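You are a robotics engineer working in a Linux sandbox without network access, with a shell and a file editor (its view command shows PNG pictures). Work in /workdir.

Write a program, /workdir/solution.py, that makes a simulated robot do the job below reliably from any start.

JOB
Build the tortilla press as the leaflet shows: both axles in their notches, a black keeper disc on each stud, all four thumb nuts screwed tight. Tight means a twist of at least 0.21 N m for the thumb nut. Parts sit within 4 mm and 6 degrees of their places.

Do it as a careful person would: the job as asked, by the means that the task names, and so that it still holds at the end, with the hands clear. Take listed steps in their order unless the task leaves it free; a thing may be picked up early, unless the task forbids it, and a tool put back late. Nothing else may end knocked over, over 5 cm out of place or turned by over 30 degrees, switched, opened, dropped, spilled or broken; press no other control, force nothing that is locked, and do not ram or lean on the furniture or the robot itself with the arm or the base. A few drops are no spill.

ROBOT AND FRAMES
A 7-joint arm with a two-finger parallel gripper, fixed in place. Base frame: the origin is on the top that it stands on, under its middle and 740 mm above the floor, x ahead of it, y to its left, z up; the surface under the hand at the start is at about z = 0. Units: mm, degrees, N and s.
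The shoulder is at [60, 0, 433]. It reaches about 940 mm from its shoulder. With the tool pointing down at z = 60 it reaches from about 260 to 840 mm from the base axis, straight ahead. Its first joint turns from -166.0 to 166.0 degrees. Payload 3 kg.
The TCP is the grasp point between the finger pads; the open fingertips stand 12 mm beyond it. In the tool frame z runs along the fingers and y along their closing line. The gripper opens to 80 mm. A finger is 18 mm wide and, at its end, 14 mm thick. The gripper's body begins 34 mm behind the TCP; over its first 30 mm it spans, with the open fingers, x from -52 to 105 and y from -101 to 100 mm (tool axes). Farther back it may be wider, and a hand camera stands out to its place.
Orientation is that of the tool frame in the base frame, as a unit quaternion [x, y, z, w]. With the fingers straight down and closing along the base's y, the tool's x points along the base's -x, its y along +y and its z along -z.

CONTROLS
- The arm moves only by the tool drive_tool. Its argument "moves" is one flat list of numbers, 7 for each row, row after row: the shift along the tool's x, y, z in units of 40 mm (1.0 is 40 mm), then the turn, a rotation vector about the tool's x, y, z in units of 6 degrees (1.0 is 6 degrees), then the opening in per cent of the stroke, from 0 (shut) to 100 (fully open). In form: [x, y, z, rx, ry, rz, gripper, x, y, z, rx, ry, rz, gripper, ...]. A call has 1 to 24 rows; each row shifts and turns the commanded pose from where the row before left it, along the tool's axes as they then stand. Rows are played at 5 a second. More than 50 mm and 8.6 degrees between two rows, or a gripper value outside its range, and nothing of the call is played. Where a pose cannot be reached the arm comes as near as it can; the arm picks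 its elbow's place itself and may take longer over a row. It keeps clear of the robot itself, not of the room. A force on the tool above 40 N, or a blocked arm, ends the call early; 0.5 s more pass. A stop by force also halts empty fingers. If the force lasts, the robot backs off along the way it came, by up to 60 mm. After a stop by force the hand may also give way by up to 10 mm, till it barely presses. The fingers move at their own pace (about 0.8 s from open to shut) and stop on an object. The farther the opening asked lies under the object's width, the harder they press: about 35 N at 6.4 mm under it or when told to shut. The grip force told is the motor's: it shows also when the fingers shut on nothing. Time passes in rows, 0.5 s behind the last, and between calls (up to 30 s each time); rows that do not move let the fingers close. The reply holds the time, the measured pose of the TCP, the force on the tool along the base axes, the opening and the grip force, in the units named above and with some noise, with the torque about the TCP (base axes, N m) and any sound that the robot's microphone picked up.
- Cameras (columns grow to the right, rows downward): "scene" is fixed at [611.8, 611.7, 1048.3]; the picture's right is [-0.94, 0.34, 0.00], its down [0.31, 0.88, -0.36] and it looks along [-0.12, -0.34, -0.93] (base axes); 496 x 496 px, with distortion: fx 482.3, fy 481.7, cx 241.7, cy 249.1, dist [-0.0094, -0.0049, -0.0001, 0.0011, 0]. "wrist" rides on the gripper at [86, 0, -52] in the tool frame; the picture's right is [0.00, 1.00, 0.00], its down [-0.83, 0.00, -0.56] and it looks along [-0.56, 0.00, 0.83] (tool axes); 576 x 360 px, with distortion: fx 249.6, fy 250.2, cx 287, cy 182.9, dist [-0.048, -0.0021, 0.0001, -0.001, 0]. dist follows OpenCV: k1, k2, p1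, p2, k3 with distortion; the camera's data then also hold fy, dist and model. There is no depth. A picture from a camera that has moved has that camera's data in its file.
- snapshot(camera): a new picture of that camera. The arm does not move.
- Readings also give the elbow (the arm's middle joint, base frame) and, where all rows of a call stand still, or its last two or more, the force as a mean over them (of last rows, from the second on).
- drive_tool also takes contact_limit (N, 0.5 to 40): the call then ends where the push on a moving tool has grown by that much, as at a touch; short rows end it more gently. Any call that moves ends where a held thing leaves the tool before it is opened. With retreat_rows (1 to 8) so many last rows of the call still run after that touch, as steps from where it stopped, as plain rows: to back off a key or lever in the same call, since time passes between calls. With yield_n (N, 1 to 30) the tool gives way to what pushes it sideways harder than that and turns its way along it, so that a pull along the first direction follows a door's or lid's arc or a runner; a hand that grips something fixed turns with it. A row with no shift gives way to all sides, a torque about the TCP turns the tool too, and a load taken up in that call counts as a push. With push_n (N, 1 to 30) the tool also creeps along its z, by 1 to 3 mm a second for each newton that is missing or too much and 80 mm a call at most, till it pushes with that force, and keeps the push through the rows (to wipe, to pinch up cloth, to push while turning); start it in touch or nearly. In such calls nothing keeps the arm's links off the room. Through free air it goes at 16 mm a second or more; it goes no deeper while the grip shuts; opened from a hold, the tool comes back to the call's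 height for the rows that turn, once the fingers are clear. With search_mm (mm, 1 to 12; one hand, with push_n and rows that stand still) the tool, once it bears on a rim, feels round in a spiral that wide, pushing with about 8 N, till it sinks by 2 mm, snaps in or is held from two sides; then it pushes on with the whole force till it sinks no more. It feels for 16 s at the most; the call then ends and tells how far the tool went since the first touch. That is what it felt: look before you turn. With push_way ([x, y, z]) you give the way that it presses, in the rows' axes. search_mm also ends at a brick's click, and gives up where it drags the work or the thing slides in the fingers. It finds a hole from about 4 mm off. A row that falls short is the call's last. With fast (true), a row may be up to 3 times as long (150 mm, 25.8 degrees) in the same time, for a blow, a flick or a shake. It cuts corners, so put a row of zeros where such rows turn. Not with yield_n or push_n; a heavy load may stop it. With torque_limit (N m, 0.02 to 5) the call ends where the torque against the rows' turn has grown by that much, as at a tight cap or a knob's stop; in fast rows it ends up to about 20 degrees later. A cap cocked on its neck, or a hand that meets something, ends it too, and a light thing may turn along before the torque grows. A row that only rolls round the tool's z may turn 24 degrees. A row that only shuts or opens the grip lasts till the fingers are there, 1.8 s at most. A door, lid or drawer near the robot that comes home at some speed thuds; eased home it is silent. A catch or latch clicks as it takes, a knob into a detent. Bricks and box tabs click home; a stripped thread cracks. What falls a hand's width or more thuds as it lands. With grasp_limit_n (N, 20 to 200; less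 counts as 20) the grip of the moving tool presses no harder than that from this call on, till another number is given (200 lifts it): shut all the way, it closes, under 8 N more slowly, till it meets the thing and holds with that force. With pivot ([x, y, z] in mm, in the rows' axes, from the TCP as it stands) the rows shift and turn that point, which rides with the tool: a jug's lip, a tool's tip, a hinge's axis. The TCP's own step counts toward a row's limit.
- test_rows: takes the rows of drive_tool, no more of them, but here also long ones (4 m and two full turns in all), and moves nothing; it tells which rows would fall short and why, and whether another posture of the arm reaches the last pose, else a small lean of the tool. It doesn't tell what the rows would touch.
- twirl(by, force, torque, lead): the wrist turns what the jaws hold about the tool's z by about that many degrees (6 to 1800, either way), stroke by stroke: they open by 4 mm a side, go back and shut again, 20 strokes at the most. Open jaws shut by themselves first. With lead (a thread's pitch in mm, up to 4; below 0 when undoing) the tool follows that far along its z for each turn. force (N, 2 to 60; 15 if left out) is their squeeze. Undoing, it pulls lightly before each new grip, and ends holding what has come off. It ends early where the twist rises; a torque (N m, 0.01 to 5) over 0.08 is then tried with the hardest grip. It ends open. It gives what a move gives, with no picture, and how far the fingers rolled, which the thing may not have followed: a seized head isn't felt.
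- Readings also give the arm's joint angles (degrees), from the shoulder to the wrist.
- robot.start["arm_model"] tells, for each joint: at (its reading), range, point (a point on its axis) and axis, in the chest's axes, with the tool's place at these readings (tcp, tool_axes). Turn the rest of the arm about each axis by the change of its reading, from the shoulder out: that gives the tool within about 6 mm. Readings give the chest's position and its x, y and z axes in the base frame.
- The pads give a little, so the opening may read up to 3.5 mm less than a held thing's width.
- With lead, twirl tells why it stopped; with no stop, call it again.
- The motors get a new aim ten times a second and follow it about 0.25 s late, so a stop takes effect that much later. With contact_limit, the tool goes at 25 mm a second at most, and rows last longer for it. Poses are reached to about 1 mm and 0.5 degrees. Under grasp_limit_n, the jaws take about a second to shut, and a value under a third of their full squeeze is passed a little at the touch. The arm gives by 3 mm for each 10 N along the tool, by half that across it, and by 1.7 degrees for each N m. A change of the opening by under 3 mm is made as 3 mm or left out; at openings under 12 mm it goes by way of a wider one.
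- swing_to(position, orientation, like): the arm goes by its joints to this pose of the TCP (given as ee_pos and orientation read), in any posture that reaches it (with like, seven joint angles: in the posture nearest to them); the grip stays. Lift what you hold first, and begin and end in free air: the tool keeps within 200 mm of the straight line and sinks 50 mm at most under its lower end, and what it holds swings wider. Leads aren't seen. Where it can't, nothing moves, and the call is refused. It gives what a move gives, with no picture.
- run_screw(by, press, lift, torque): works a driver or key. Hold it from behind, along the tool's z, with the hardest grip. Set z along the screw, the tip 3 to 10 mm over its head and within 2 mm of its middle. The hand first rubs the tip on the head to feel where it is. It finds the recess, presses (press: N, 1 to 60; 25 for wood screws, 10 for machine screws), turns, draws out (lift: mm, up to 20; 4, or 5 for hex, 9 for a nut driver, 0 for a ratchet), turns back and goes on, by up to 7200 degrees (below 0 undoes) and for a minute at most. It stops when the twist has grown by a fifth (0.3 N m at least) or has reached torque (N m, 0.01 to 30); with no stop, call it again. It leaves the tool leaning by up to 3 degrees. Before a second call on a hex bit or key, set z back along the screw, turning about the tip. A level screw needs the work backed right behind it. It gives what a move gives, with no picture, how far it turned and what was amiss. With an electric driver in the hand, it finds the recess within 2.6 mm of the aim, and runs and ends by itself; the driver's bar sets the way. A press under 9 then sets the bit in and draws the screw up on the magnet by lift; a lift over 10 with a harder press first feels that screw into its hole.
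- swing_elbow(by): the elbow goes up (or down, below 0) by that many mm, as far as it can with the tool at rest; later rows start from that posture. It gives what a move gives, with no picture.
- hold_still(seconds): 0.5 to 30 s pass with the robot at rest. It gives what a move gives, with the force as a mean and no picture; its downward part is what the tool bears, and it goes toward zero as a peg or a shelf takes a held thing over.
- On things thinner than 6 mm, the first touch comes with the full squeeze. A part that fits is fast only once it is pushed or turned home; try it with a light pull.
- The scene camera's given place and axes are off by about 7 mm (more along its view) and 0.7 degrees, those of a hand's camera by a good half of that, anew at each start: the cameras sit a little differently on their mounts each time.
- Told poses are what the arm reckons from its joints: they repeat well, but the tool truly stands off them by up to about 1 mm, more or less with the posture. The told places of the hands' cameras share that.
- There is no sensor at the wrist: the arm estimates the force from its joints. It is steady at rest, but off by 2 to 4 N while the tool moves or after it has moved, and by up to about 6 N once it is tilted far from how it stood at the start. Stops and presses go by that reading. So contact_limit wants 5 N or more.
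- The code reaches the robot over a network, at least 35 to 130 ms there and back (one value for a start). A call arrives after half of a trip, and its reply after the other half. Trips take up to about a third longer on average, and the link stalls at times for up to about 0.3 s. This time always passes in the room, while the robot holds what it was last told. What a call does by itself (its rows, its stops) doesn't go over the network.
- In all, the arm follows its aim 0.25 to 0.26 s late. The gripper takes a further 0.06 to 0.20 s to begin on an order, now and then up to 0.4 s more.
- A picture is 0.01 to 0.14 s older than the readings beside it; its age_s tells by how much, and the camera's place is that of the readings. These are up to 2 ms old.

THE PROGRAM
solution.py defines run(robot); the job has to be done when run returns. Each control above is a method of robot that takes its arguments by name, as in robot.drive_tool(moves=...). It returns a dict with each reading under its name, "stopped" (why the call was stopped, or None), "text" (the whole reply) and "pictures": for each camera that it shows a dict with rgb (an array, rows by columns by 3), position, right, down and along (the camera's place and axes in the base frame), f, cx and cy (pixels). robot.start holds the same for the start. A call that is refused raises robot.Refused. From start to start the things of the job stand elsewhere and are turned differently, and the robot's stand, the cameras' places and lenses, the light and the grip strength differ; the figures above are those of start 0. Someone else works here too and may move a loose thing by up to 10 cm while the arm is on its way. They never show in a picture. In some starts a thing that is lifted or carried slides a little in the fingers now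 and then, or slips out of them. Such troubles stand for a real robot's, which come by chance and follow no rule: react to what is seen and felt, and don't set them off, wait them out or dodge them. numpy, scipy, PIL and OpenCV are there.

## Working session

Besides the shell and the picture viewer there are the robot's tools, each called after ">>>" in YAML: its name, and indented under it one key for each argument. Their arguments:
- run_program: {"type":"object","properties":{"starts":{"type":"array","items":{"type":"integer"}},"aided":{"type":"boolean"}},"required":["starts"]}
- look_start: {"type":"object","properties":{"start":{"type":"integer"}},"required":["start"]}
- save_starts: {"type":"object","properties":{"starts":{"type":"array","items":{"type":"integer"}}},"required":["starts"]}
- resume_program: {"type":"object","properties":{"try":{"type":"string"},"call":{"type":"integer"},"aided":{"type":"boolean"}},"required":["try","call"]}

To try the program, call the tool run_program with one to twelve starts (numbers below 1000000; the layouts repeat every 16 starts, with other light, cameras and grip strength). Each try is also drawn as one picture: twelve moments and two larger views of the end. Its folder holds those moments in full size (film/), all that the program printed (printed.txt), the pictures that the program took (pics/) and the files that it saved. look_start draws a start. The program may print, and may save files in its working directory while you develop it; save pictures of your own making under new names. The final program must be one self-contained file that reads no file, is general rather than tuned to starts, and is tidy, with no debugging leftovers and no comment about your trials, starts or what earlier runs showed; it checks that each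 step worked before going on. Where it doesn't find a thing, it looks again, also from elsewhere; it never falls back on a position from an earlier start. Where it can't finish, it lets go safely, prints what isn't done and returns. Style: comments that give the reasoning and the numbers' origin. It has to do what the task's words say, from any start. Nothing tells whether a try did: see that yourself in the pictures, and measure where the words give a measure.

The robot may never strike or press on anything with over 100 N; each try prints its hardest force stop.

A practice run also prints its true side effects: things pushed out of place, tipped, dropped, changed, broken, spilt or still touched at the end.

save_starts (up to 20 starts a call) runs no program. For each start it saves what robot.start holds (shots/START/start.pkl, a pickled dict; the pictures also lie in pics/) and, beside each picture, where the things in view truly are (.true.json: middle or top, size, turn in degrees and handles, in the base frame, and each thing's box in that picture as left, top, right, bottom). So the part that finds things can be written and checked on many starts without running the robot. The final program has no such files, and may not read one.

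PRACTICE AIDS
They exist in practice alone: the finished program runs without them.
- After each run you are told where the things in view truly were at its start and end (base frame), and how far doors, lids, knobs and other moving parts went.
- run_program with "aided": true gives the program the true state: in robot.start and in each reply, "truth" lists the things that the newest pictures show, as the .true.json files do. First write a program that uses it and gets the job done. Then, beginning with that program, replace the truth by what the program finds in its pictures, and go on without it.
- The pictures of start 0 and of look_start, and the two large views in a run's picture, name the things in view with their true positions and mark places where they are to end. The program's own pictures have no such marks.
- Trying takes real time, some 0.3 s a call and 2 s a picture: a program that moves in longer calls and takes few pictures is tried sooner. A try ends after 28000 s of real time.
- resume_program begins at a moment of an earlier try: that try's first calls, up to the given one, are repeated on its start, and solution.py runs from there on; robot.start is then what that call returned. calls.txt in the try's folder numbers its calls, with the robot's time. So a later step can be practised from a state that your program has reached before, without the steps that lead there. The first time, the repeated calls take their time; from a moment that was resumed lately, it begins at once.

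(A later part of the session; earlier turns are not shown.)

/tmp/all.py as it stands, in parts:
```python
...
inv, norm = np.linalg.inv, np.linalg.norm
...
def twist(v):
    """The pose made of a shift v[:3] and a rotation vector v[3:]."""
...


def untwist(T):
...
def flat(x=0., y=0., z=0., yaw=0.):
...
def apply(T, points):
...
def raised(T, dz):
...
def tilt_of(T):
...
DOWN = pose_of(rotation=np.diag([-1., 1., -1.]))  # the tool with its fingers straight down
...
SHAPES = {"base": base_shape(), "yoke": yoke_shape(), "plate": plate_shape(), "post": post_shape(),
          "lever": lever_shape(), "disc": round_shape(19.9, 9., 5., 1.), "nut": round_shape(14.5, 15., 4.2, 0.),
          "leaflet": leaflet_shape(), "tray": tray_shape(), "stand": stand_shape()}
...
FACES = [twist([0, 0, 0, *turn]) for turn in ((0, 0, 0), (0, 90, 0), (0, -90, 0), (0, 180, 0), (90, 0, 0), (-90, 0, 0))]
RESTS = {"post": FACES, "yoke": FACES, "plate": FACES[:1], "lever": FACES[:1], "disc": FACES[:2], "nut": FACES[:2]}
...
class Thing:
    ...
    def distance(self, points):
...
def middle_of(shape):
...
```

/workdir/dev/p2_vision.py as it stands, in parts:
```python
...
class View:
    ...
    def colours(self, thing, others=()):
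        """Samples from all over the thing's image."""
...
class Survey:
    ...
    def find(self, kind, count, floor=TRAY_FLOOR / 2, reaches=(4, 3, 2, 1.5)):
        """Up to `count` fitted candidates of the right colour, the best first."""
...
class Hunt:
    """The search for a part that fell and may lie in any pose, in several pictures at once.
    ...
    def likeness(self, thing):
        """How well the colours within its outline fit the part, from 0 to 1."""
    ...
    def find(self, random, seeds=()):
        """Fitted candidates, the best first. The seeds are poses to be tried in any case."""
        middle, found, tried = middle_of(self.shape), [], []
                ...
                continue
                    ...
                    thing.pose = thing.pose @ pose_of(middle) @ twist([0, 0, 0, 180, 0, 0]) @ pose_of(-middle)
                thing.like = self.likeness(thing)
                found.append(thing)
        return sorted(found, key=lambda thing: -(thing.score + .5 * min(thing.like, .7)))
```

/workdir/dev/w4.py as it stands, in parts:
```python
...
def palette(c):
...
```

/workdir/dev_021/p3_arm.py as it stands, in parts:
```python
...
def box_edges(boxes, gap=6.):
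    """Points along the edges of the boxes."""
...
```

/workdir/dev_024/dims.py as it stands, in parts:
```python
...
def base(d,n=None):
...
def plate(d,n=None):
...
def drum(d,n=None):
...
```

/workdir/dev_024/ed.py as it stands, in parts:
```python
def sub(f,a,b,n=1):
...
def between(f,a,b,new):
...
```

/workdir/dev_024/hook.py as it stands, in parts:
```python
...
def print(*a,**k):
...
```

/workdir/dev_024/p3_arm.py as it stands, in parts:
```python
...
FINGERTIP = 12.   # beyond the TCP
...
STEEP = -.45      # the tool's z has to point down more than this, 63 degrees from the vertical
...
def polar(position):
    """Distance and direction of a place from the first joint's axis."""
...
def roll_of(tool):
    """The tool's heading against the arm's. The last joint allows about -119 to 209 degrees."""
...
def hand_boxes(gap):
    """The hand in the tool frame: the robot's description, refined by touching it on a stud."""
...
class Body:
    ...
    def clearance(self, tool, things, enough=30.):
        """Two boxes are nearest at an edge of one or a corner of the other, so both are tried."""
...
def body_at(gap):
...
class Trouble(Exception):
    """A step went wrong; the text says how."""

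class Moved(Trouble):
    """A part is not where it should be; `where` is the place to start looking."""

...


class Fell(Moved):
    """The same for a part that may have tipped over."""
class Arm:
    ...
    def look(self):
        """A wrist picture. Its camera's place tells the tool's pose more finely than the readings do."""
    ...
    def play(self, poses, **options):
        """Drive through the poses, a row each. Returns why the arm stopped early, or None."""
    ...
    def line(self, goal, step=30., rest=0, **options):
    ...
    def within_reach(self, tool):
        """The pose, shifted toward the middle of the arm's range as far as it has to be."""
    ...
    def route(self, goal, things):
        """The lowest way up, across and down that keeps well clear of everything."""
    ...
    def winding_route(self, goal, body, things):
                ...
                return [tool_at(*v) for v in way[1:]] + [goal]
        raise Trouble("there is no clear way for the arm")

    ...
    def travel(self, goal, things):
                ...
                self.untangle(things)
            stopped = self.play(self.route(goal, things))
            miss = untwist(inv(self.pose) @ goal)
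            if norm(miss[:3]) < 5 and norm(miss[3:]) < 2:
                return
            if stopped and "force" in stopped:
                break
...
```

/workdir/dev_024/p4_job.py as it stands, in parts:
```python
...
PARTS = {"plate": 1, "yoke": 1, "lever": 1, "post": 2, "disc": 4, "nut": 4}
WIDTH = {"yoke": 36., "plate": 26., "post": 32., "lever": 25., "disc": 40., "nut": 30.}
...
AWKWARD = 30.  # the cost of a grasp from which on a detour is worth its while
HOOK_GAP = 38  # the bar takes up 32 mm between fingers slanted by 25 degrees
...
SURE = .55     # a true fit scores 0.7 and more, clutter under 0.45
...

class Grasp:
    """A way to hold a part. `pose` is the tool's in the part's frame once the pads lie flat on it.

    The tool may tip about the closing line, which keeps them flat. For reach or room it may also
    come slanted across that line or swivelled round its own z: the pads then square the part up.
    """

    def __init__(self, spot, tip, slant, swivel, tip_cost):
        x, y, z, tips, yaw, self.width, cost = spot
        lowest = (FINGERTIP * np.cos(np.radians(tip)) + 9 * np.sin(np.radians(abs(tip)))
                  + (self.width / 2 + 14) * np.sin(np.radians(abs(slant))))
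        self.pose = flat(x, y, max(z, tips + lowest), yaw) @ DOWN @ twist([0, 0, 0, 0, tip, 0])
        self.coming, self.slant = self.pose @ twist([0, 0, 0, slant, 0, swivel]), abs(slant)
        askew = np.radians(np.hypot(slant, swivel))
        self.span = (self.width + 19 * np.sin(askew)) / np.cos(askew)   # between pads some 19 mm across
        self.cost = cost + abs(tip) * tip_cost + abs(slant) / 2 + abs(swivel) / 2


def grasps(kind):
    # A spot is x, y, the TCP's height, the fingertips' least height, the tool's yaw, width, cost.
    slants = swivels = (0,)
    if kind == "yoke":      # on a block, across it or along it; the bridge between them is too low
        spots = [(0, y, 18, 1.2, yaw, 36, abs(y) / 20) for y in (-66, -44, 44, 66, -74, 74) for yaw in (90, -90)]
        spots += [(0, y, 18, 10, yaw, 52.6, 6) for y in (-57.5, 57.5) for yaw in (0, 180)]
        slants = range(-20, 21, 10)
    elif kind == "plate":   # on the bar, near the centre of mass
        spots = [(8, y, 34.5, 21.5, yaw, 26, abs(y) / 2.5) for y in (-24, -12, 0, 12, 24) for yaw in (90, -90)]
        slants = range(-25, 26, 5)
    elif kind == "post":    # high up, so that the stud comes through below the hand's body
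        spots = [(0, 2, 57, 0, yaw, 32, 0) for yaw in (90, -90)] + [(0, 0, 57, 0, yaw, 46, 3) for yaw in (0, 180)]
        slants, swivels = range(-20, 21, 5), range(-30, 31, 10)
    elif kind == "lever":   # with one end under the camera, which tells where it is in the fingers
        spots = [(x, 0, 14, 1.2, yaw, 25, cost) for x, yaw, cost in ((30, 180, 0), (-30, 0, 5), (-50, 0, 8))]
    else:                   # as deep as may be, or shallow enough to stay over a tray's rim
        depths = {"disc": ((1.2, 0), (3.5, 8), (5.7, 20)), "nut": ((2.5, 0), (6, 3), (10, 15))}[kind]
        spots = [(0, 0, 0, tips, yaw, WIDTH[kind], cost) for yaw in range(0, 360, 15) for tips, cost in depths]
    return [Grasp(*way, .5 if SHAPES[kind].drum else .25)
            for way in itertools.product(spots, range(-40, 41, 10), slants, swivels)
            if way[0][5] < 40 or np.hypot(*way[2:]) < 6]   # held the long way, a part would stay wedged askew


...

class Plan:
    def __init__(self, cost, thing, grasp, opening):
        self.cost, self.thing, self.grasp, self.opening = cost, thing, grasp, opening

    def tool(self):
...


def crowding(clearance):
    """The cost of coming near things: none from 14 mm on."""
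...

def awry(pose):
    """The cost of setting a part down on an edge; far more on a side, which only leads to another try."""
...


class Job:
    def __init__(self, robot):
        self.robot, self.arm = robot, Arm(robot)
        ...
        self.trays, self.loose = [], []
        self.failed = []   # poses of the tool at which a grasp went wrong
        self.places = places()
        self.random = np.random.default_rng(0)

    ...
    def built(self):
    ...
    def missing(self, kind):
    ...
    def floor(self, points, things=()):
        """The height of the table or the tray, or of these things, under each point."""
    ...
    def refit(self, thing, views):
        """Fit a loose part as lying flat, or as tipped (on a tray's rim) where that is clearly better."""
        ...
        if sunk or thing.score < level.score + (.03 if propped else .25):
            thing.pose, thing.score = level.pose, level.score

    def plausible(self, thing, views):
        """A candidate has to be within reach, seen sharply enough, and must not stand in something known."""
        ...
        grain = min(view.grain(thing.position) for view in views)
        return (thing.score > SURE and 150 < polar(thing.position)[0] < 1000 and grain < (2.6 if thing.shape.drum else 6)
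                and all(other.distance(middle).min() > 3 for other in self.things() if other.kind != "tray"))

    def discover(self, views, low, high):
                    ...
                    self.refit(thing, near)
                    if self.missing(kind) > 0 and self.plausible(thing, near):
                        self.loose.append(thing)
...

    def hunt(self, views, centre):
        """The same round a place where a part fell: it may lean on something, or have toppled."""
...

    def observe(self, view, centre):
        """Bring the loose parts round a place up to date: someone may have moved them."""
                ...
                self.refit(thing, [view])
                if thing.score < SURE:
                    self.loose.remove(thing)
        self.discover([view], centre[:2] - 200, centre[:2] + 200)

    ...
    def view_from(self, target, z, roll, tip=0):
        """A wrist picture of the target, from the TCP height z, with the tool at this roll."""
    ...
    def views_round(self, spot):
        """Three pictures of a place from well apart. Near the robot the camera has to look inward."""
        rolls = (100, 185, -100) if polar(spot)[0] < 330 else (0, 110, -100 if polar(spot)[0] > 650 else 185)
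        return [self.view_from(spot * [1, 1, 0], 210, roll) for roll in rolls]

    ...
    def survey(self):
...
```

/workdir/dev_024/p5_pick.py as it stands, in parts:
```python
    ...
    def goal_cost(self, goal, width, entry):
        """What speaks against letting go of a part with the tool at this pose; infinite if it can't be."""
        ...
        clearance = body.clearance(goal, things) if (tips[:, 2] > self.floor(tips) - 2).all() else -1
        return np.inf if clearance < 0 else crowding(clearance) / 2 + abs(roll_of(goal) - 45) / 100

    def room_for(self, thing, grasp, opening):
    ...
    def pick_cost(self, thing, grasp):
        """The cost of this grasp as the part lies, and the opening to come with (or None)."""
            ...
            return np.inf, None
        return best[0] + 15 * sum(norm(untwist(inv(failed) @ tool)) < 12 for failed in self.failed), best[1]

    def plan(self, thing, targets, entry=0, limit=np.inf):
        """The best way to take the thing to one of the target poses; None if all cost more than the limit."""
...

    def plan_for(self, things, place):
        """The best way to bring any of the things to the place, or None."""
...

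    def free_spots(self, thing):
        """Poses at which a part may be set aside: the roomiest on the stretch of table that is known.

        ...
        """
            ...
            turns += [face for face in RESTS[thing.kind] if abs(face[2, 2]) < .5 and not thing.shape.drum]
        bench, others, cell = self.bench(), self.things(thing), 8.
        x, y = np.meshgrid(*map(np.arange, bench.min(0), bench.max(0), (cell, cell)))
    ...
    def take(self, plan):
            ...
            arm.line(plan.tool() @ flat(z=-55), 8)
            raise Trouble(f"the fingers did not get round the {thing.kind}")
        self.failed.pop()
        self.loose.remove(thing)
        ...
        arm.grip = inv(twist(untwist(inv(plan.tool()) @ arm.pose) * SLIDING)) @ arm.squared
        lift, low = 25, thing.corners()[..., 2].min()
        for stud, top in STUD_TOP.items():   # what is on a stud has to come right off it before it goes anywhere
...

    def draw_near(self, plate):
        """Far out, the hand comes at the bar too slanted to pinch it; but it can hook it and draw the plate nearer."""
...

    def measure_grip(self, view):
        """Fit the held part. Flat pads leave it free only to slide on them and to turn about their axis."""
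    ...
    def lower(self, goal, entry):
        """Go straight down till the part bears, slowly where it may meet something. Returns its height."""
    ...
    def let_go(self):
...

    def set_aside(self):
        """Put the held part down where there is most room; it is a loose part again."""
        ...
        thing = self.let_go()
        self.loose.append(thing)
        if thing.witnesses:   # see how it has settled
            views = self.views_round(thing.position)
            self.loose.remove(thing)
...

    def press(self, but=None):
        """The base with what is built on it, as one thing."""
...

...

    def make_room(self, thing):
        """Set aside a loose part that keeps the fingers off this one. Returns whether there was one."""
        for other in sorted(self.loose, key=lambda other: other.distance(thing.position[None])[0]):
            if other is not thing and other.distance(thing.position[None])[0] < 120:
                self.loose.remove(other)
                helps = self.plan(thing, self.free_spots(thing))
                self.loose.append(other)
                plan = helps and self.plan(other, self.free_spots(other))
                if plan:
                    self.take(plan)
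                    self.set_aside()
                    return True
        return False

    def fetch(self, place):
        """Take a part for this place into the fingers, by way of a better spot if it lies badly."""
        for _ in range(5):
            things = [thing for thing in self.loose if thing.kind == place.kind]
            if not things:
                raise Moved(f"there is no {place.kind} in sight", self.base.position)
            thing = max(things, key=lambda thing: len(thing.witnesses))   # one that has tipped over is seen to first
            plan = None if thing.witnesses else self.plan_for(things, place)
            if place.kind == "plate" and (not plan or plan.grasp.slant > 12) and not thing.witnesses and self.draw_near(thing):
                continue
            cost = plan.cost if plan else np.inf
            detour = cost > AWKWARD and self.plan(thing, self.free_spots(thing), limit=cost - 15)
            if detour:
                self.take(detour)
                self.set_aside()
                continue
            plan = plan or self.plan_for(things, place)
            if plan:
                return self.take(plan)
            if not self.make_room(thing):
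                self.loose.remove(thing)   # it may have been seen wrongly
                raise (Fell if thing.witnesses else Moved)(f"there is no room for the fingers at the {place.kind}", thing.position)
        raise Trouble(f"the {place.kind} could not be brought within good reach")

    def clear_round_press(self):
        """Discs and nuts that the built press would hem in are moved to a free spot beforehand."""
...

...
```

View /tmp/a.png

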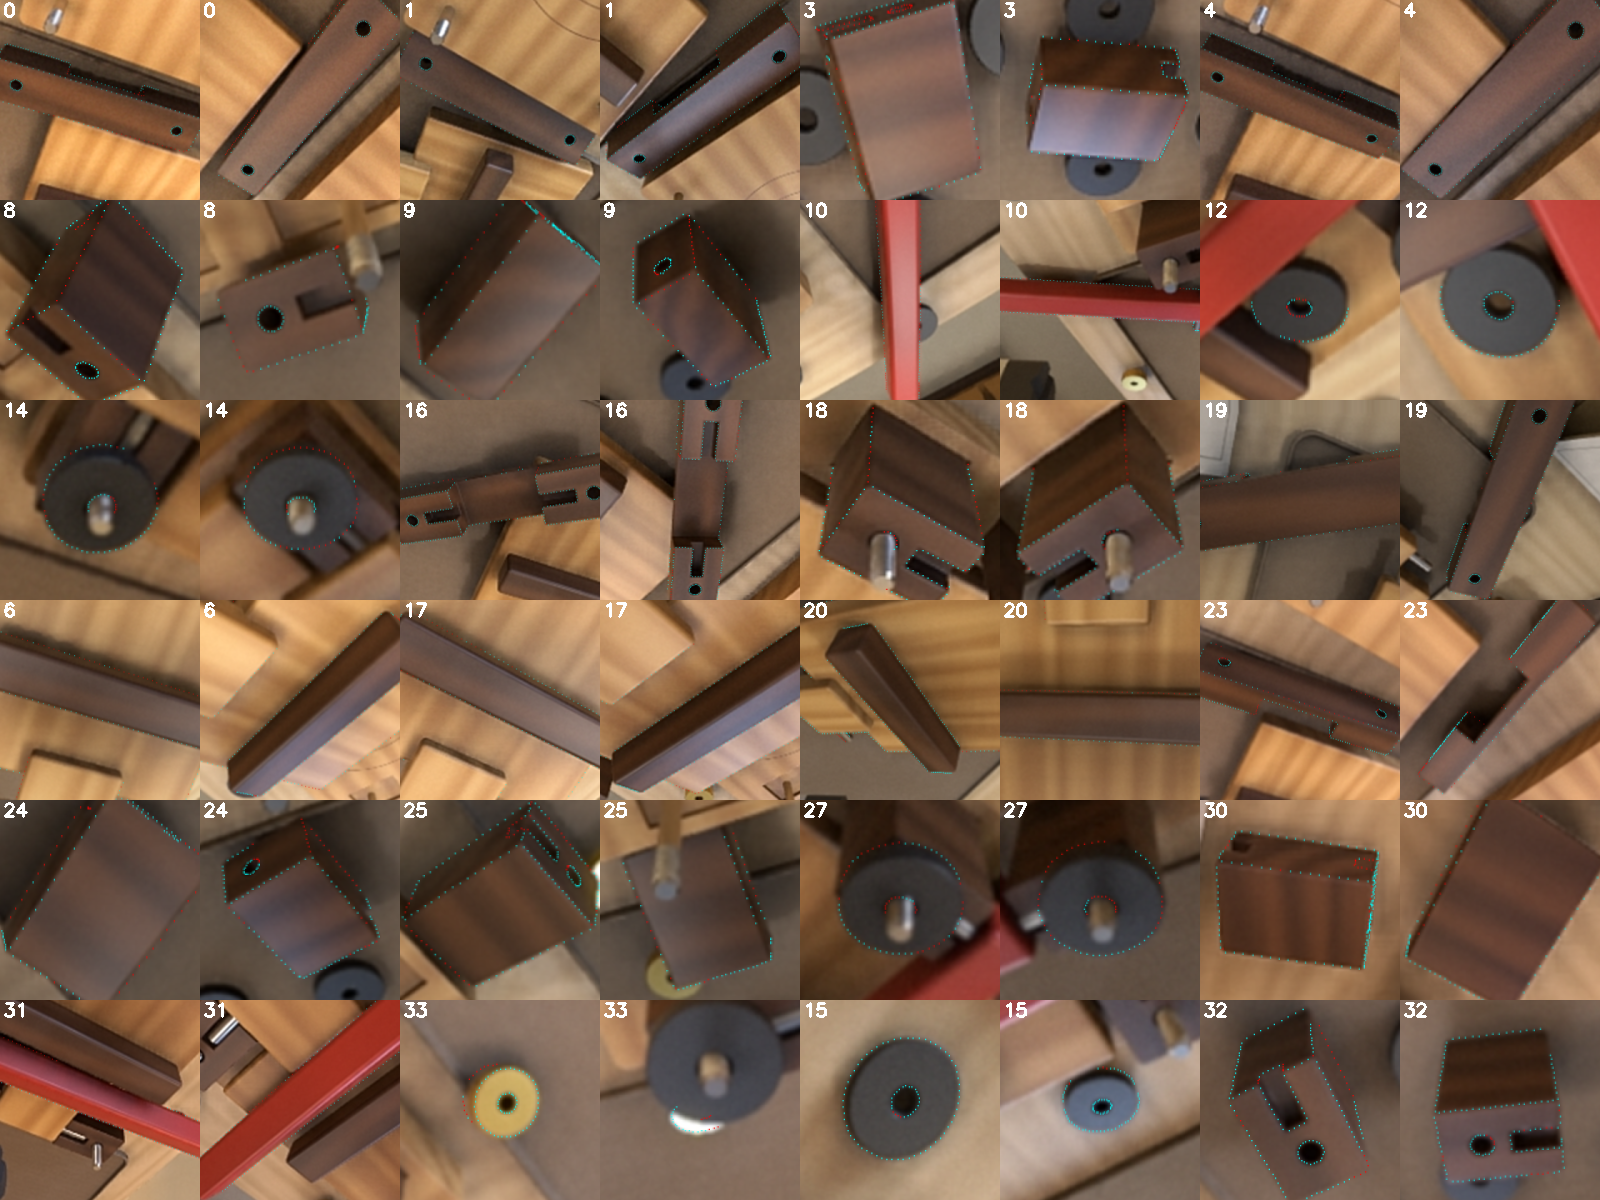

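```bash
cd /workdir/dev; python - <<'E'
from ed import *
# ---- hunt ranking
sub('p2_vision.py','''        """Fitted candidates, the best first. The seeds''','''        """Fitted candidates of the right colour, the best first. The seeds''')
sub('p2_vision.py','''                thing.like = self.likeness(thing)
                found.append(thing)
        return sorted(found, key=lambda thing: -(thing.score + .5 * min(thing.like, .7)))
''','''                thing.like = self.likeness(thing)  #D
                if self.likeness(thing) > (.3 if self.kind == "plate" else .45):   # the plate is as pale as the table
                    found.append(thing)
        # An edge speaks for a pose if it is confirmed more often than a wrong twin's edges are.
        chance = min(.6, max([thing.score - .1 for thing in found], default=0))
        return sorted(found, key=lambda thing: (chance - thing.score) * thing.shown)
''')
# ---- grasps
between('p4_job.py','class Grasp:','class Plan:','''class Grasp:
    """A way to hold a part. `pose` is the tool's in the part's frame once the pads lie flat on it.

    For reach or room the tool may come slanted across the closing line, or swivelled round its
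    own z: the pads then square the part up.
    """

    def __init__(self, pose, width, cost, slant=0, swivel=0):
        self.pose, self.width, self.slant = pose, width, abs(slant)
        self.coming = pose @ twist([0, 0, 0, slant, 0, swivel])
        askew = np.radians(np.hypot(slant, swivel))
        self.span = (width + 19 * np.sin(askew)) / np.cos(askew)   # between pads some 19 mm across
        self.cost = cost + abs(slant) / 2 + abs(swivel) / 2


def pinch(x, y, z, yaw, tip):
    """The tool at a point of a part, tipped about its closing line, which keeps the pads flat."""
    return flat(x, y, z, yaw) @ DOWN @ twist([0, 0, 0, 0, tip, 0])


def grasps(kind):
    """From above, for a part that stands upright."""
    # A spot is x, y, the TCP's height, the fingertips' least height, the tool's yaw, width, cost.
    slants = swivels = (0,)
    if kind == "yoke":      # on a block, across it or along it; the bridge between them is too low
        spots = [(0, y, 18, 1.2, yaw, 36, abs(y) / 20) for y in (-66, -44, 44, 66, -74, 74) for yaw in (90, -90)]
        spots += [(0, y, 18, 10, yaw, 52.6, 6) for y in (-57.5, 57.5) for yaw in (0, 180)]
        slants = range(-20, 21, 10)
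    elif kind == "plate":   # on the bar, near the centre of mass
        spots = [(8, y, 34.5, 21.5, yaw, 26, abs(y) / 2.5) for y in (-24, -12, 0, 12, 24) for yaw in (90, -90)]
        slants = range(-25, 26, 5)
    elif kind == "post":    # high up, so that the stud comes through below the hand's body
        spots = [(0, 2, 57, 0, yaw, 32, 0) for yaw in (90, -90)] + [(0, 0, 57, 0, yaw, 46, 3) for yaw in (0, 180)]
        slants, swivels = range(-20, 21, 5), range(-30, 31, 10)
    elif kind == "lever":   # with one end under the camera, which tells where it is in the fingers
        spots = [(x, 0, 14, 1.2, yaw, 25, cost) for x, yaw, cost in ((30, 180, 0), (-30, 0, 5), (-50, 0, 8))]
    else:                   # as deep as may be, or shallow enough to stay over a tray's rim
        depths = {"disc": ((1.2, 0), (3.5, 8), (5.7, 20)), "nut": ((2.5, 0), (6, 3), (10, 15))}[kind]
        spots = [(0, 0, 0, tips, yaw, WIDTH[kind], cost) for yaw in range(0, 360, 15) for tips, cost in depths]
    for (x, y, z, tips, yaw, width, cost), tip, slant, swivel in itertools.product(spots, range(-40, 41, 10), slants, swivels):
        if width < 40 or np.hypot(slant, swivel) < 6:   # held the long way, a part would stay wedged askew
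            lowest = (FINGERTIP * np.cos(np.radians(tip)) + 9 * np.sin(np.radians(abs(tip)))
                      + (width / 2 + 14) * np.sin(np.radians(abs(slant))))
            yield Grasp(pinch(x, y, max(z, tips + lowest), yaw, tip), width,
                        cost + abs(tip) / (2 if SHAPES[kind].drum else 4), slant, swivel)


def rescues(kind):
    """From any side, and shallow ones too, for a part that has toppled or lies in a tight place."""
    # A spot is x, y, z, the tool's yaw, width, cost.
    if kind == "post":
        heights = (7, 19, 32, 45, 57)
        spots = [(0, y, z, 90, 32, abs(y) / 4) for y in (0, -16, 16) for z in heights]
        spots += [(x, 0, z, 0, 46, 1 + abs(x) / 3) for x in (0, -11, 11) for z in heights]
    elif kind == "yoke":
        spots = [(x, y, z, 0, 52.6, abs(x) / 3) for x in (0, -12, 12) for y in (-57.5, 57.5) for z in (18, 24)]
        spots += [(0, y, z, 90, 36, abs(z - 13) / 3) for y in (-76, -58, -40, 40, 58, 76) for z in (13, 5, 21)]
    elif kind == "lever":
        spots = [(x, 0, z, 0, 25, abs(x) / 10 + abs(z - 11) / 3) for x in range(-95, 80, 24) for z in (11, 3, 19)]
    elif kind == "plate":
        spots = [(8, y, 37, 90, 26, abs(y) / 2.5) for y in (-36, -18, 0, 18, 36)]
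    else:
        height = SHAPES[kind].drum[1]
        spots = [(0, 0, z, yaw, WIDTH[kind], abs(z - height / 2) / 2)
                 for z in (height / 2, height + 4) for yaw in range(0, 180, 15)]
    part = Thing(kind, flat(z=500))   # high over the table, so that only the part itself is in the way
    for (x, y, z, yaw, width, cost), side, tip in itertools.product(spots, (0, 180), range(-175, 180, 10)):
        for slant in (0, -20, 20) if width < 40 and kind != "nut" else (0,):
            grasp = Grasp(pinch(x, y, z, yaw + side, tip), width, 10 + cost, slant)
            if body_at(round(grasp.span + 8)).clearance(part.pose @ grasp.coming, [part]) > 1.5:
                yield grasp


def hooks():
    """The fingers astride the plate's bar, slanted, and so deep that the lower one just meets the plate."""
    fingers = box_edges(hand_boxes(HOOK_GAP)[[0, 2]])
    for y, yaw, tip, slant in itertools.product((-24, -12, 0, 12, 24), (90, -90), range(-40, 41, 10), range(-30, 31, 5)):
        tool = pinch(8, y, 33, yaw, tip) @ twist([0, 0, 0, slant, 0, 0])
        back = (apply(tool, fingers)[:, 2].min() - 19.5) / tool[2, 2]
        yield Grasp(tool @ flat(z=-back), HOOK_GAP - 10, abs(y) / 2.5 + abs(tip) / 4 + abs(slant) / 2)


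@functools.lru_cache(None)
def ways_to_hold(kind, all_round):
    """The best first."""
    return sorted([*grasps(kind), *(rescues(kind) if all_round else ())], key=lambda grasp: grasp.cost)


''')
sub('p4_job.py','''    def __init__(self, cost, thing, grasp, opening):
        self.cost, self.thing, self.grasp, self.opening = cost, thing, grasp, opening
''','''    def __init__(self, cost, thing, grasp, opening, target=None):
        self.cost, self.thing, self.grasp, self.opening, self.target = cost, thing, grasp, opening, target
''')
sub('p4_job.py','''        self.failed = []   # poses of the tool at which a grasp went wrong
''','''        self.failed = []   # poses of the tool at which a grasp went wrong
        self.palette = {kind: [] for kind in PARTS}   # the parts' colours in today's light
''')
sub('p4_job.py','''            thing.pose, thing.score = level.pose, level.score

''','''            thing.pose, thing.score = level.pose, level.score

''')
sub('p4_job.py','''                        self.loose.append(thing)
                        survey.others.append(thing)
''','''                        self.palette[kind] += [view.colours(thing, self.things()) for view in near]
                        self.loose.append(thing)
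                        survey.others.append(thing)
''')
sub('p4_job.py','''        return (thing.score > SURE and 150 < polar(thing.position)[0] < 1000 and grain < (2.6 if thing.shape.drum else 6)
                and all(other.distance(middle).min() > 3 for other in self.things() if other.kind != "tray"))
''','''        return (150 < polar(thing.position)[0] < 1000 and grain < (2.6 if thing.shape.drum else 6)
                and (middle[:, 2] > self.floor(middle, [self.base]) - 2).all()   # it may well stand round a stud
                and all(other.distance(middle).min() > 3 for other in self.things(self.base) if other.kind != "tray"))
''')
sub('p4_job.py','''if self.missing(kind) > 0 and self.plausible(thing, near):''','''if self.missing(kind) > 0 and thing.score > SURE and self.plausible(thing, near):''')
between('p4_job.py','    def hunt(self, views, centre):','    def observe(self','''    def hunt(self, views, centre, expected=None):
        """The same round a place where a part fell: it may lean on something, or have toppled."""
        for kind in PARTS:
            if self.missing(kind) > 0 and self.palette[kind]:
                props = [self.base] + self.built() + self.loose
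                hunt = Hunt(kind, self.palette[kind], views, centre, self.things(), lambda points: self.floor(points, props))
                found = hunt.find(self.random, [expected.pose] if expected and expected.kind == kind else [])
                found = [thing for thing in found if thing.score > SURE - .1 and self.plausible(thing, views)]
                print('  hunt', kind, centre.round().tolist(), [(apply(t.pose, middle_of(t.shape)).round().tolist(), t.pose[2, :3].round(2).tolist(), round(t.score, 2), round(t.shown), round(float(t.like), 2)) for t in found[:3]])  #D
                if found:
                    self.adopt(found[0], views)

    def adopt(self, thing, views):
        """Take note of a part that was found after a fall. It may even have dropped right into a place."""
        for place in self.places:
            for pose in place.poses if place.kind == thing.kind and not place.thing else ():
                off = untwist(inv(self.base.pose @ pose) @ thing.pose)
                if norm(off[:2]) < 3 and off[2] < place.seated + 2 and norm(off[3:]) < 9:
                    place.thing, place.rise = Thing(thing.kind, self.base.pose @ pose), max(0., off[2])
                    return
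        self.loose.append(thing)
        level = copy.copy(thing)
        self.refit(level, views)
        if thing.pose[2, 2] > np.cos(np.radians(6)) and abs(level.position - thing.position).max() < 2.5:
            thing.pose = level.pose
        else:
            thing.witnesses = views

''')
sub('p4_job.py','''                if thing.score < SURE:
                    self.loose.remove(thing)
''','''                if thing.score < (.35 if thing.witnesses else SURE):   # a toppled part shows few edges
                    self.loose.remove(thing)
''')
sub('p4_job.py','''        return [self.view_from(spot * [1, 1, 0], 210, roll) for roll in rolls]''','''        return [self.view_from(spot * [1, 1, 0], 210, roll + self.random.uniform(-4, 10), self.random.uniform(-10, 10))
                for roll in rolls]''')
sub('p4_job.py','''        """Three pictures of a place from well apart. Near the robot the camera has to look inward."""''','''        """Three pictures of a place from well apart, never quite the same. Near the robot the camera has to look inward."""''')

# ---- planning
between('p5_pick.py','    def plan(self, thing, targets','    def plan_for(','''    def plan(self, thing, targets, entry=0, limit=np.inf, all_round=False):
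        """The best way to take the thing to one of the target poses; None if all cost more than the limit."""
        best, goals, ups = None, {}, np.array([target[2, :3] for target in targets]).reshape(-1, 3)
        for grasp in ways_to_hold(thing.kind, all_round or bool(thing.witnesses)):
            if grasp.cost >= limit:
                break
            steep = ups @ grasp.pose[:3, 2] < STEEP
            cost, opening = self.pick_cost(thing, grasp) if steep.any() else (np.inf, None)
            for target in itertools.compress(targets, steep):
                least = cost + grasp.cost + awry(target)
                if least < limit:
                    key = ((target @ grasp.pose).round(1) + 0.).tobytes()
                    if key not in goals:
                        goals[key] = self.goal_cost(target @ grasp.pose, grasp.width, entry)
                    if least + goals[key] < limit:
                        limit = least + goals[key]
                        best = Plan(limit, thing, grasp, opening, target)
        return best

''')
between('p5_pick.py','    def free_spots(self, thing):','        bench, others, cell','''    def plan_aside(self, thing, limit=np.inf):
        """The best way to put the thing down upright on a free spot, or None.

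        The hand turns a part by 90 degrees at most. One that it can't right in one go is first
        laid on a side from which it can.
        """
        spots = self.free_spots(thing, uprights(thing))
        best = self.plan(thing, spots, limit=limit) or self.plan(thing, spots, limit=limit, all_round=True)
        if best or not thing.witnesses or limit < np.inf:
            return best
        later, sides = copy.copy(self), self.free_spots(thing, flanks(thing))
        later.loose = [other for other in self.loose if other is not thing]
        for _ in range(12):
            first = self.plan(thing, sides)
            if not first:
                break
            halfway = Thing(thing.kind, first.target)
            second = later.plan(halfway, later.free_spots(halfway, uprights(thing)), all_round=True)
            if second and (not best or first.cost + second.cost < best.cost):
                best, first.cost = first, first.cost + second.cost
                if second.cost < AWKWARD:
                    break
            sides = [side for side in sides if side is not first.target]
        return best

    def free_spots(self, thing, turns=FACES[:1]):
        """Poses at which a part may be set aside: the roomiest on the stretch of table that is known."""
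''')
sub('p4_job.py','''class Job:
    def __init__''','''def uprights(thing):
    """A toppled part may be set on an edge, if it settles on its foot from there."""
    leans = {"post": (15,), "yoke": (20, 35), "disc": (20, 40), "nut": (20, 35)}.get(thing.kind, ()) if thing.witnesses else ()
    return FACES[:1] + [twist([0, 0, 0, 0, side * lean, 0]) for lean in leans for side in (-1, 1)]


def flanks(thing):
    return [face for face in RESTS[thing.kind] if thing.witnesses and abs(face[2, 2]) < .5 and not thing.shape.drum]


class Job:
    def __init__''')
sub('p5_pick.py','''        return np.inf if clearance < 0 else crowding(clearance) / 2 + abs(roll_of(goal) - 45) / 100
''','''        return np.inf if clearance < 0 else crowding(clearance) / 2 + abs(roll_of(goal) - 45) / 100 + leaning(goal)
''')
sub('p5_pick.py','''        return best[0] + 15 * sum(''','''        return best[0] + leaning(tool) + 15 * sum(''')
sub('p4_job.py','''def awry(pose):''','''def leaning(tool):
    """The cost of a hand that leans far: the arm tells forces badly then."""
    return max(0., tilt_of(tool) - 45) / 2


def awry(pose):''')
between('p5_pick.py','        lift, low = 25, thing','    def draw_near(','''        # Straight up, till it is off the stud or out from between what it lay against.
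        body, things = arm.body(), self.things()
        lift = next((h for h in range(25, 100, 5) if body.clearance(raised(arm.pose, h), things) > 2), 100)
        arm.line(arm.within_reach(raised(arm.pose, lift)) if lift > 25 else raised(arm.pose, lift), 6, 1, contact_limit=25)

''')
between('p5_pick.py','    def set_aside(self):','    def press(self','''    def set_aside(self, target=None):
        """Put the held part down at the target, else where there is most room; it is a loose part again."""
        arm = self.arm
        self.measure_grip(arm.look())

        def cost(spot):
            return self.goal_cost(spot @ inv(arm.grip), arm.gap + 2, 0) + awry(spot)

        if target is None or cost(target) == np.inf:
            target = min(self.free_spots(arm.held, uprights(arm.held) + flanks(arm.held)), key=cost, default=None)
        if target is None:
            raise Trouble(f"there is no room to put the {arm.held.kind} down")
        arm.travel(raised(target @ inv(arm.grip), 40), self.things())
        self.measure_grip(arm.look())   # it may have turned in the fingers as the hand turned
        goal = target @ inv(arm.grip)
        goal = goal if norm(untwist(inv(goal) @ arm.pose)[3:]) < 10 else raised(arm.pose, -40)
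        if not arm.line(raised(goal, 8), 4, contact_limit=8):
            self.lower(goal, 0)
        thing = self.let_go()
        self.loose.append(thing)
        if thing.witnesses:   # see how it has settled
            views = self.views_round(thing.position)
            self.loose.remove(thing)
            self.hunt(views, thing.position, thing)

    def shift(self, plan):
        self.take(plan)
        self.set_aside(plan.target)

''')
between('p5_pick.py','    def make_room(self','    def clear_round_press(','''    def make_room(self, thing):
        """Set aside a loose part that keeps the fingers off this one. Returns whether there was one."""
        corners = thing.corners().reshape(-1, 3)
        near = sorted((other for other in self.loose if other is not thing), key=lambda other: other.distance(corners).min())
        near = [other for other in near[:4] if other.distance(corners).min() < 100]
        without = copy.copy(self)
        for group in [[other] for other in near] + [near] * (len(near) > 1):
            without.loose = [other for other in self.loose if other not in group]
            plan = without.plan_aside(thing) and next(filter(None, map(self.plan_aside, group)), None)
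            if plan:
                self.shift(plan)
                return True
        return False

    def fetch(self, place):
        """Take a part for this place into the fingers, by way of a better spot if it lies badly."""
        for _ in range(6):
            things = [thing for thing in self.loose if thing.kind == place.kind]
            if not things:
                raise Moved(f"there is no {place.kind} in sight", self.base.position)
            thing = max(things, key=lambda thing: len(thing.witnesses))   # one that has tipped over is seen to first
            plan = None if thing.witnesses else self.plan_for(things, place)
            if place.kind == "plate" and (not plan or plan.grasp.slant > 12) and not thing.witnesses and self.draw_near(thing):
                continue
            cost = plan.cost if plan else np.inf
            detour = cost > AWKWARD and self.plan_aside(thing, cost - 15)
            if detour:
                self.shift(detour)
                continue
            plan = plan or self.plan_for(things, place)
            if plan:
                return self.take(plan)
            if not self.make_room(thing):
                self.loose.remove(thing)   # it may have been seen wrongly
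                raise (Fell if self.arm.drops else Moved)(f"there is no room for the fingers at the {place.kind}", thing.position)
        raise Trouble(f"the {place.kind} could not be brought within good reach")

''')
sub('p5_pick.py','''                self.take(plan)
                self.set_aside()

    def put(''','''                self.shift(plan)

    def put(''')
sub('p5_pick.py','''            raise Trouble(f"the fingers did not get round the {thing.kind}")
        self.failed.pop()''','''            if arm.drops:   # it may lie otherwise than it seemed
                self.loose.remove(thing)
            raise Fell(f"the fingers did not get round the {thing.kind}", thing.position)
        self.failed.pop()''')
sub('p3_arm.py','''            stopped = self.play(self.route(goal, things))
''','''            try:
                stopped = self.play(self.route(goal, things))
            except Boxed:   # by the models the hand touches something already, so no way counts as clear
                stopped = self.line(self.within_reach(raised(self.pose, 40)), 6, contact_limit=15)
''')
sub('p3_arm.py','''        raise Trouble("there is no clear way for the arm")''','''        raise Boxed("there is no clear way for the arm")''')
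sub('p3_arm.py','''class Moved(Trouble):''','''class Boxed(Trouble):
    """The hand is boxed in."""


class Moved(Trouble):''')
E
grep -n "Rescue\|free_spots(" p*.py | cut -c1-150; cat f1.py lay.py | head -60
```

```text
p5_pick.py:72:        spots = self.free_spots(thing, uprights(thing))
p5_pick.py:76:        later, sides = copy.copy(self), self.free_spots(thing, flanks(thing))
p5_pick.py:83:            second = later.plan(halfway, later.free_spots(halfway, uprights(thing)), all_round=True)
p5_pick.py:91:    def free_spots(self, thing, turns=FACES[:1]):
p5_pick.py:249:            target = min(self.free_spots(arm.held, uprights(arm.held) + flanks(arm.held)), key=cost, default=None)
p5_pick.py:493:            spots = self.free_spots(thing)
from lay import *
_mark=lambda j:0
for s in map(int,sys.argv[1:]):
    job=layout(s); out=[]; t0=time.time()
    for t in job.loose:
        if tilt_of(t.pose)<5 or t.kind=='lever': t.pose=flat(*t.position[:2],job.floor(t.position[None])[0],yaw_of(t.pose))
    def desc(p):
        c=Body(p.opening).clearance(p.tool(),job.things(p.thing))
        return f'{p.thing.kind}{p.cost:.0f}'+(f'(c{c:.0f})' if c<6 else '')+''.join(f'{n}{v:.0f}' for n,v in zip('tsw',(tilt_of(p.grasp.pose),*untwist(inv(p.grasp.pose)@p.grasp.coming)[[3,5]])) if abs(v)>1)+('L' if p.grasp.width>45 else '')
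    a=job.arm
    def grasp(p):
        out.append(desc(p)); job.loose.remove(p.thing); a.held=p.thing; a.grip=inv(p.grasp.pose); a.gap=p.grasp.width; a.pose=p.tool()
    def line(goal,*x,**k): a.pose=goal
    def aside():
        goals=[spot @ inv(a.grip) for spot in job.free_spots(a.held)]; g=min(goals, key=lambda goal: job.goal_cost(goal, a.gap + 2, 0))
        a.held.pose=g@a.grip; out.append(f'->{a.held.position[:2].round().astype(int).tolist()}'); job.loose.append(a.held); a.held=None
    def come(p): out.append('hook%.0f'%tilt_of(p.tool())); a.pose=p.tool(); job.failed.append(np.eye(4)); return True
    job.take=grasp; job.come_down=come; a.line=line; a.fingers=lambda *x,**k:out.append('drag'); job.set_aside=aside
    job.clear_round_press(); out.append('|')
    for place in job.places:
        try: job.fetch(place)
        except Trouble as e: out.append(f'**{e}**')
        a.held=None; place.thing=Thing(place.kind,job.base.pose@place.poses[0])
    print(s,' '.join(out),'%.0fs'%(time.time()-t0),flush=True)
from common import *
exec(open('/workdir/dev/hook.py').read().split("def _dump")[1].join(['def _dump','']).split('def _mark')[0])
class R: pass
def layout(s):
    run={0:'007_start0',1:'017_start1',5:'017_start5',6:'017_start6'}.get(s,f'018_start{s}')
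    st=pickle.load(open(f'/workdir/runs/{run}/states.pkl','rb'))[0]; st=st[min(st)]
    r=R(); r.start=pickle.load(open(f'/workdir/shots/{s}/start.pkl','rb')); job=Job(r); _load(job,st)
    if s==10: job.leaflet=Thing('leaflet',flat(539,78,5,-180))
    if s==15: job.leaflet=Thing('leaflet',flat(524,-21,4,-178.3))
    job.trays=[t for t in job.trays if abs(t.position[2])<8 and norm(t.position-job.base.position)>200]
    return job
def draw(job,k=.42,extra=()):
    im=np.full((int(760*k),int(1200*k),3),255,np.uint8)
    T=inv(flat(*job.trays[0].position[:2],0,0)); a=polar(job.base.position)[1]
    rot=0 if a>0 else (45 if a>-40 else 90)
    f=lambda p:((apply(flat(yaw=rot),p)[...,:2]*[1,-1]+[130,640])*k).round().astype(np.int32)
    for t in job.things()+list(extra):
        c={'tray':(200,200,200),'stand':(150,150,255),'leaflet':(150,220,150),'base':(230,170,90),'plate':(230,140,0),'yoke':(120,60,20),'post':(120,60,20),'lever':(220,0,0),'disc':(0,0,0),'nut':(200,180,0)}[t.kind]
        for b in t.corners(): cv2.polylines(im,[cv2.convexHull(f(b))],True,c,1)
    for r in (230,782): cv2.circle(im,tuple(f(SHOULDER).tolist()),int(r*k),(255,0,255),1)
    return im
if __name__=='__main__':
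    ims=[]
    for s in range(16):
        job=layout(s); im=draw(job); cv2.putText(im,str(s),(5,20),0,.7,(0,0,0),2); ims.append(im)
        tr=truth(s); err=[]
        for t in job.loose+[job.base]:
            o=min((o for o in tr if o.kind==t.kind),key=lambda o:norm(o.position-t.position))
            d=t.position-o.position; a=0 if t.shape.drum else wrap(yaw_of(t.pose)-yaw_of(o.pose))
            if t.kind=='yoke': a=wrap(2*a)/2
            if norm(d[:2])>2.5 or abs(d[2])>2.5 or abs(a)>2.5: err.append((t.kind,d.round(1).tolist(),round(a),round(t.score,2)))
        print(s,len(job.loose),err)
    sheet(ims,3)
```

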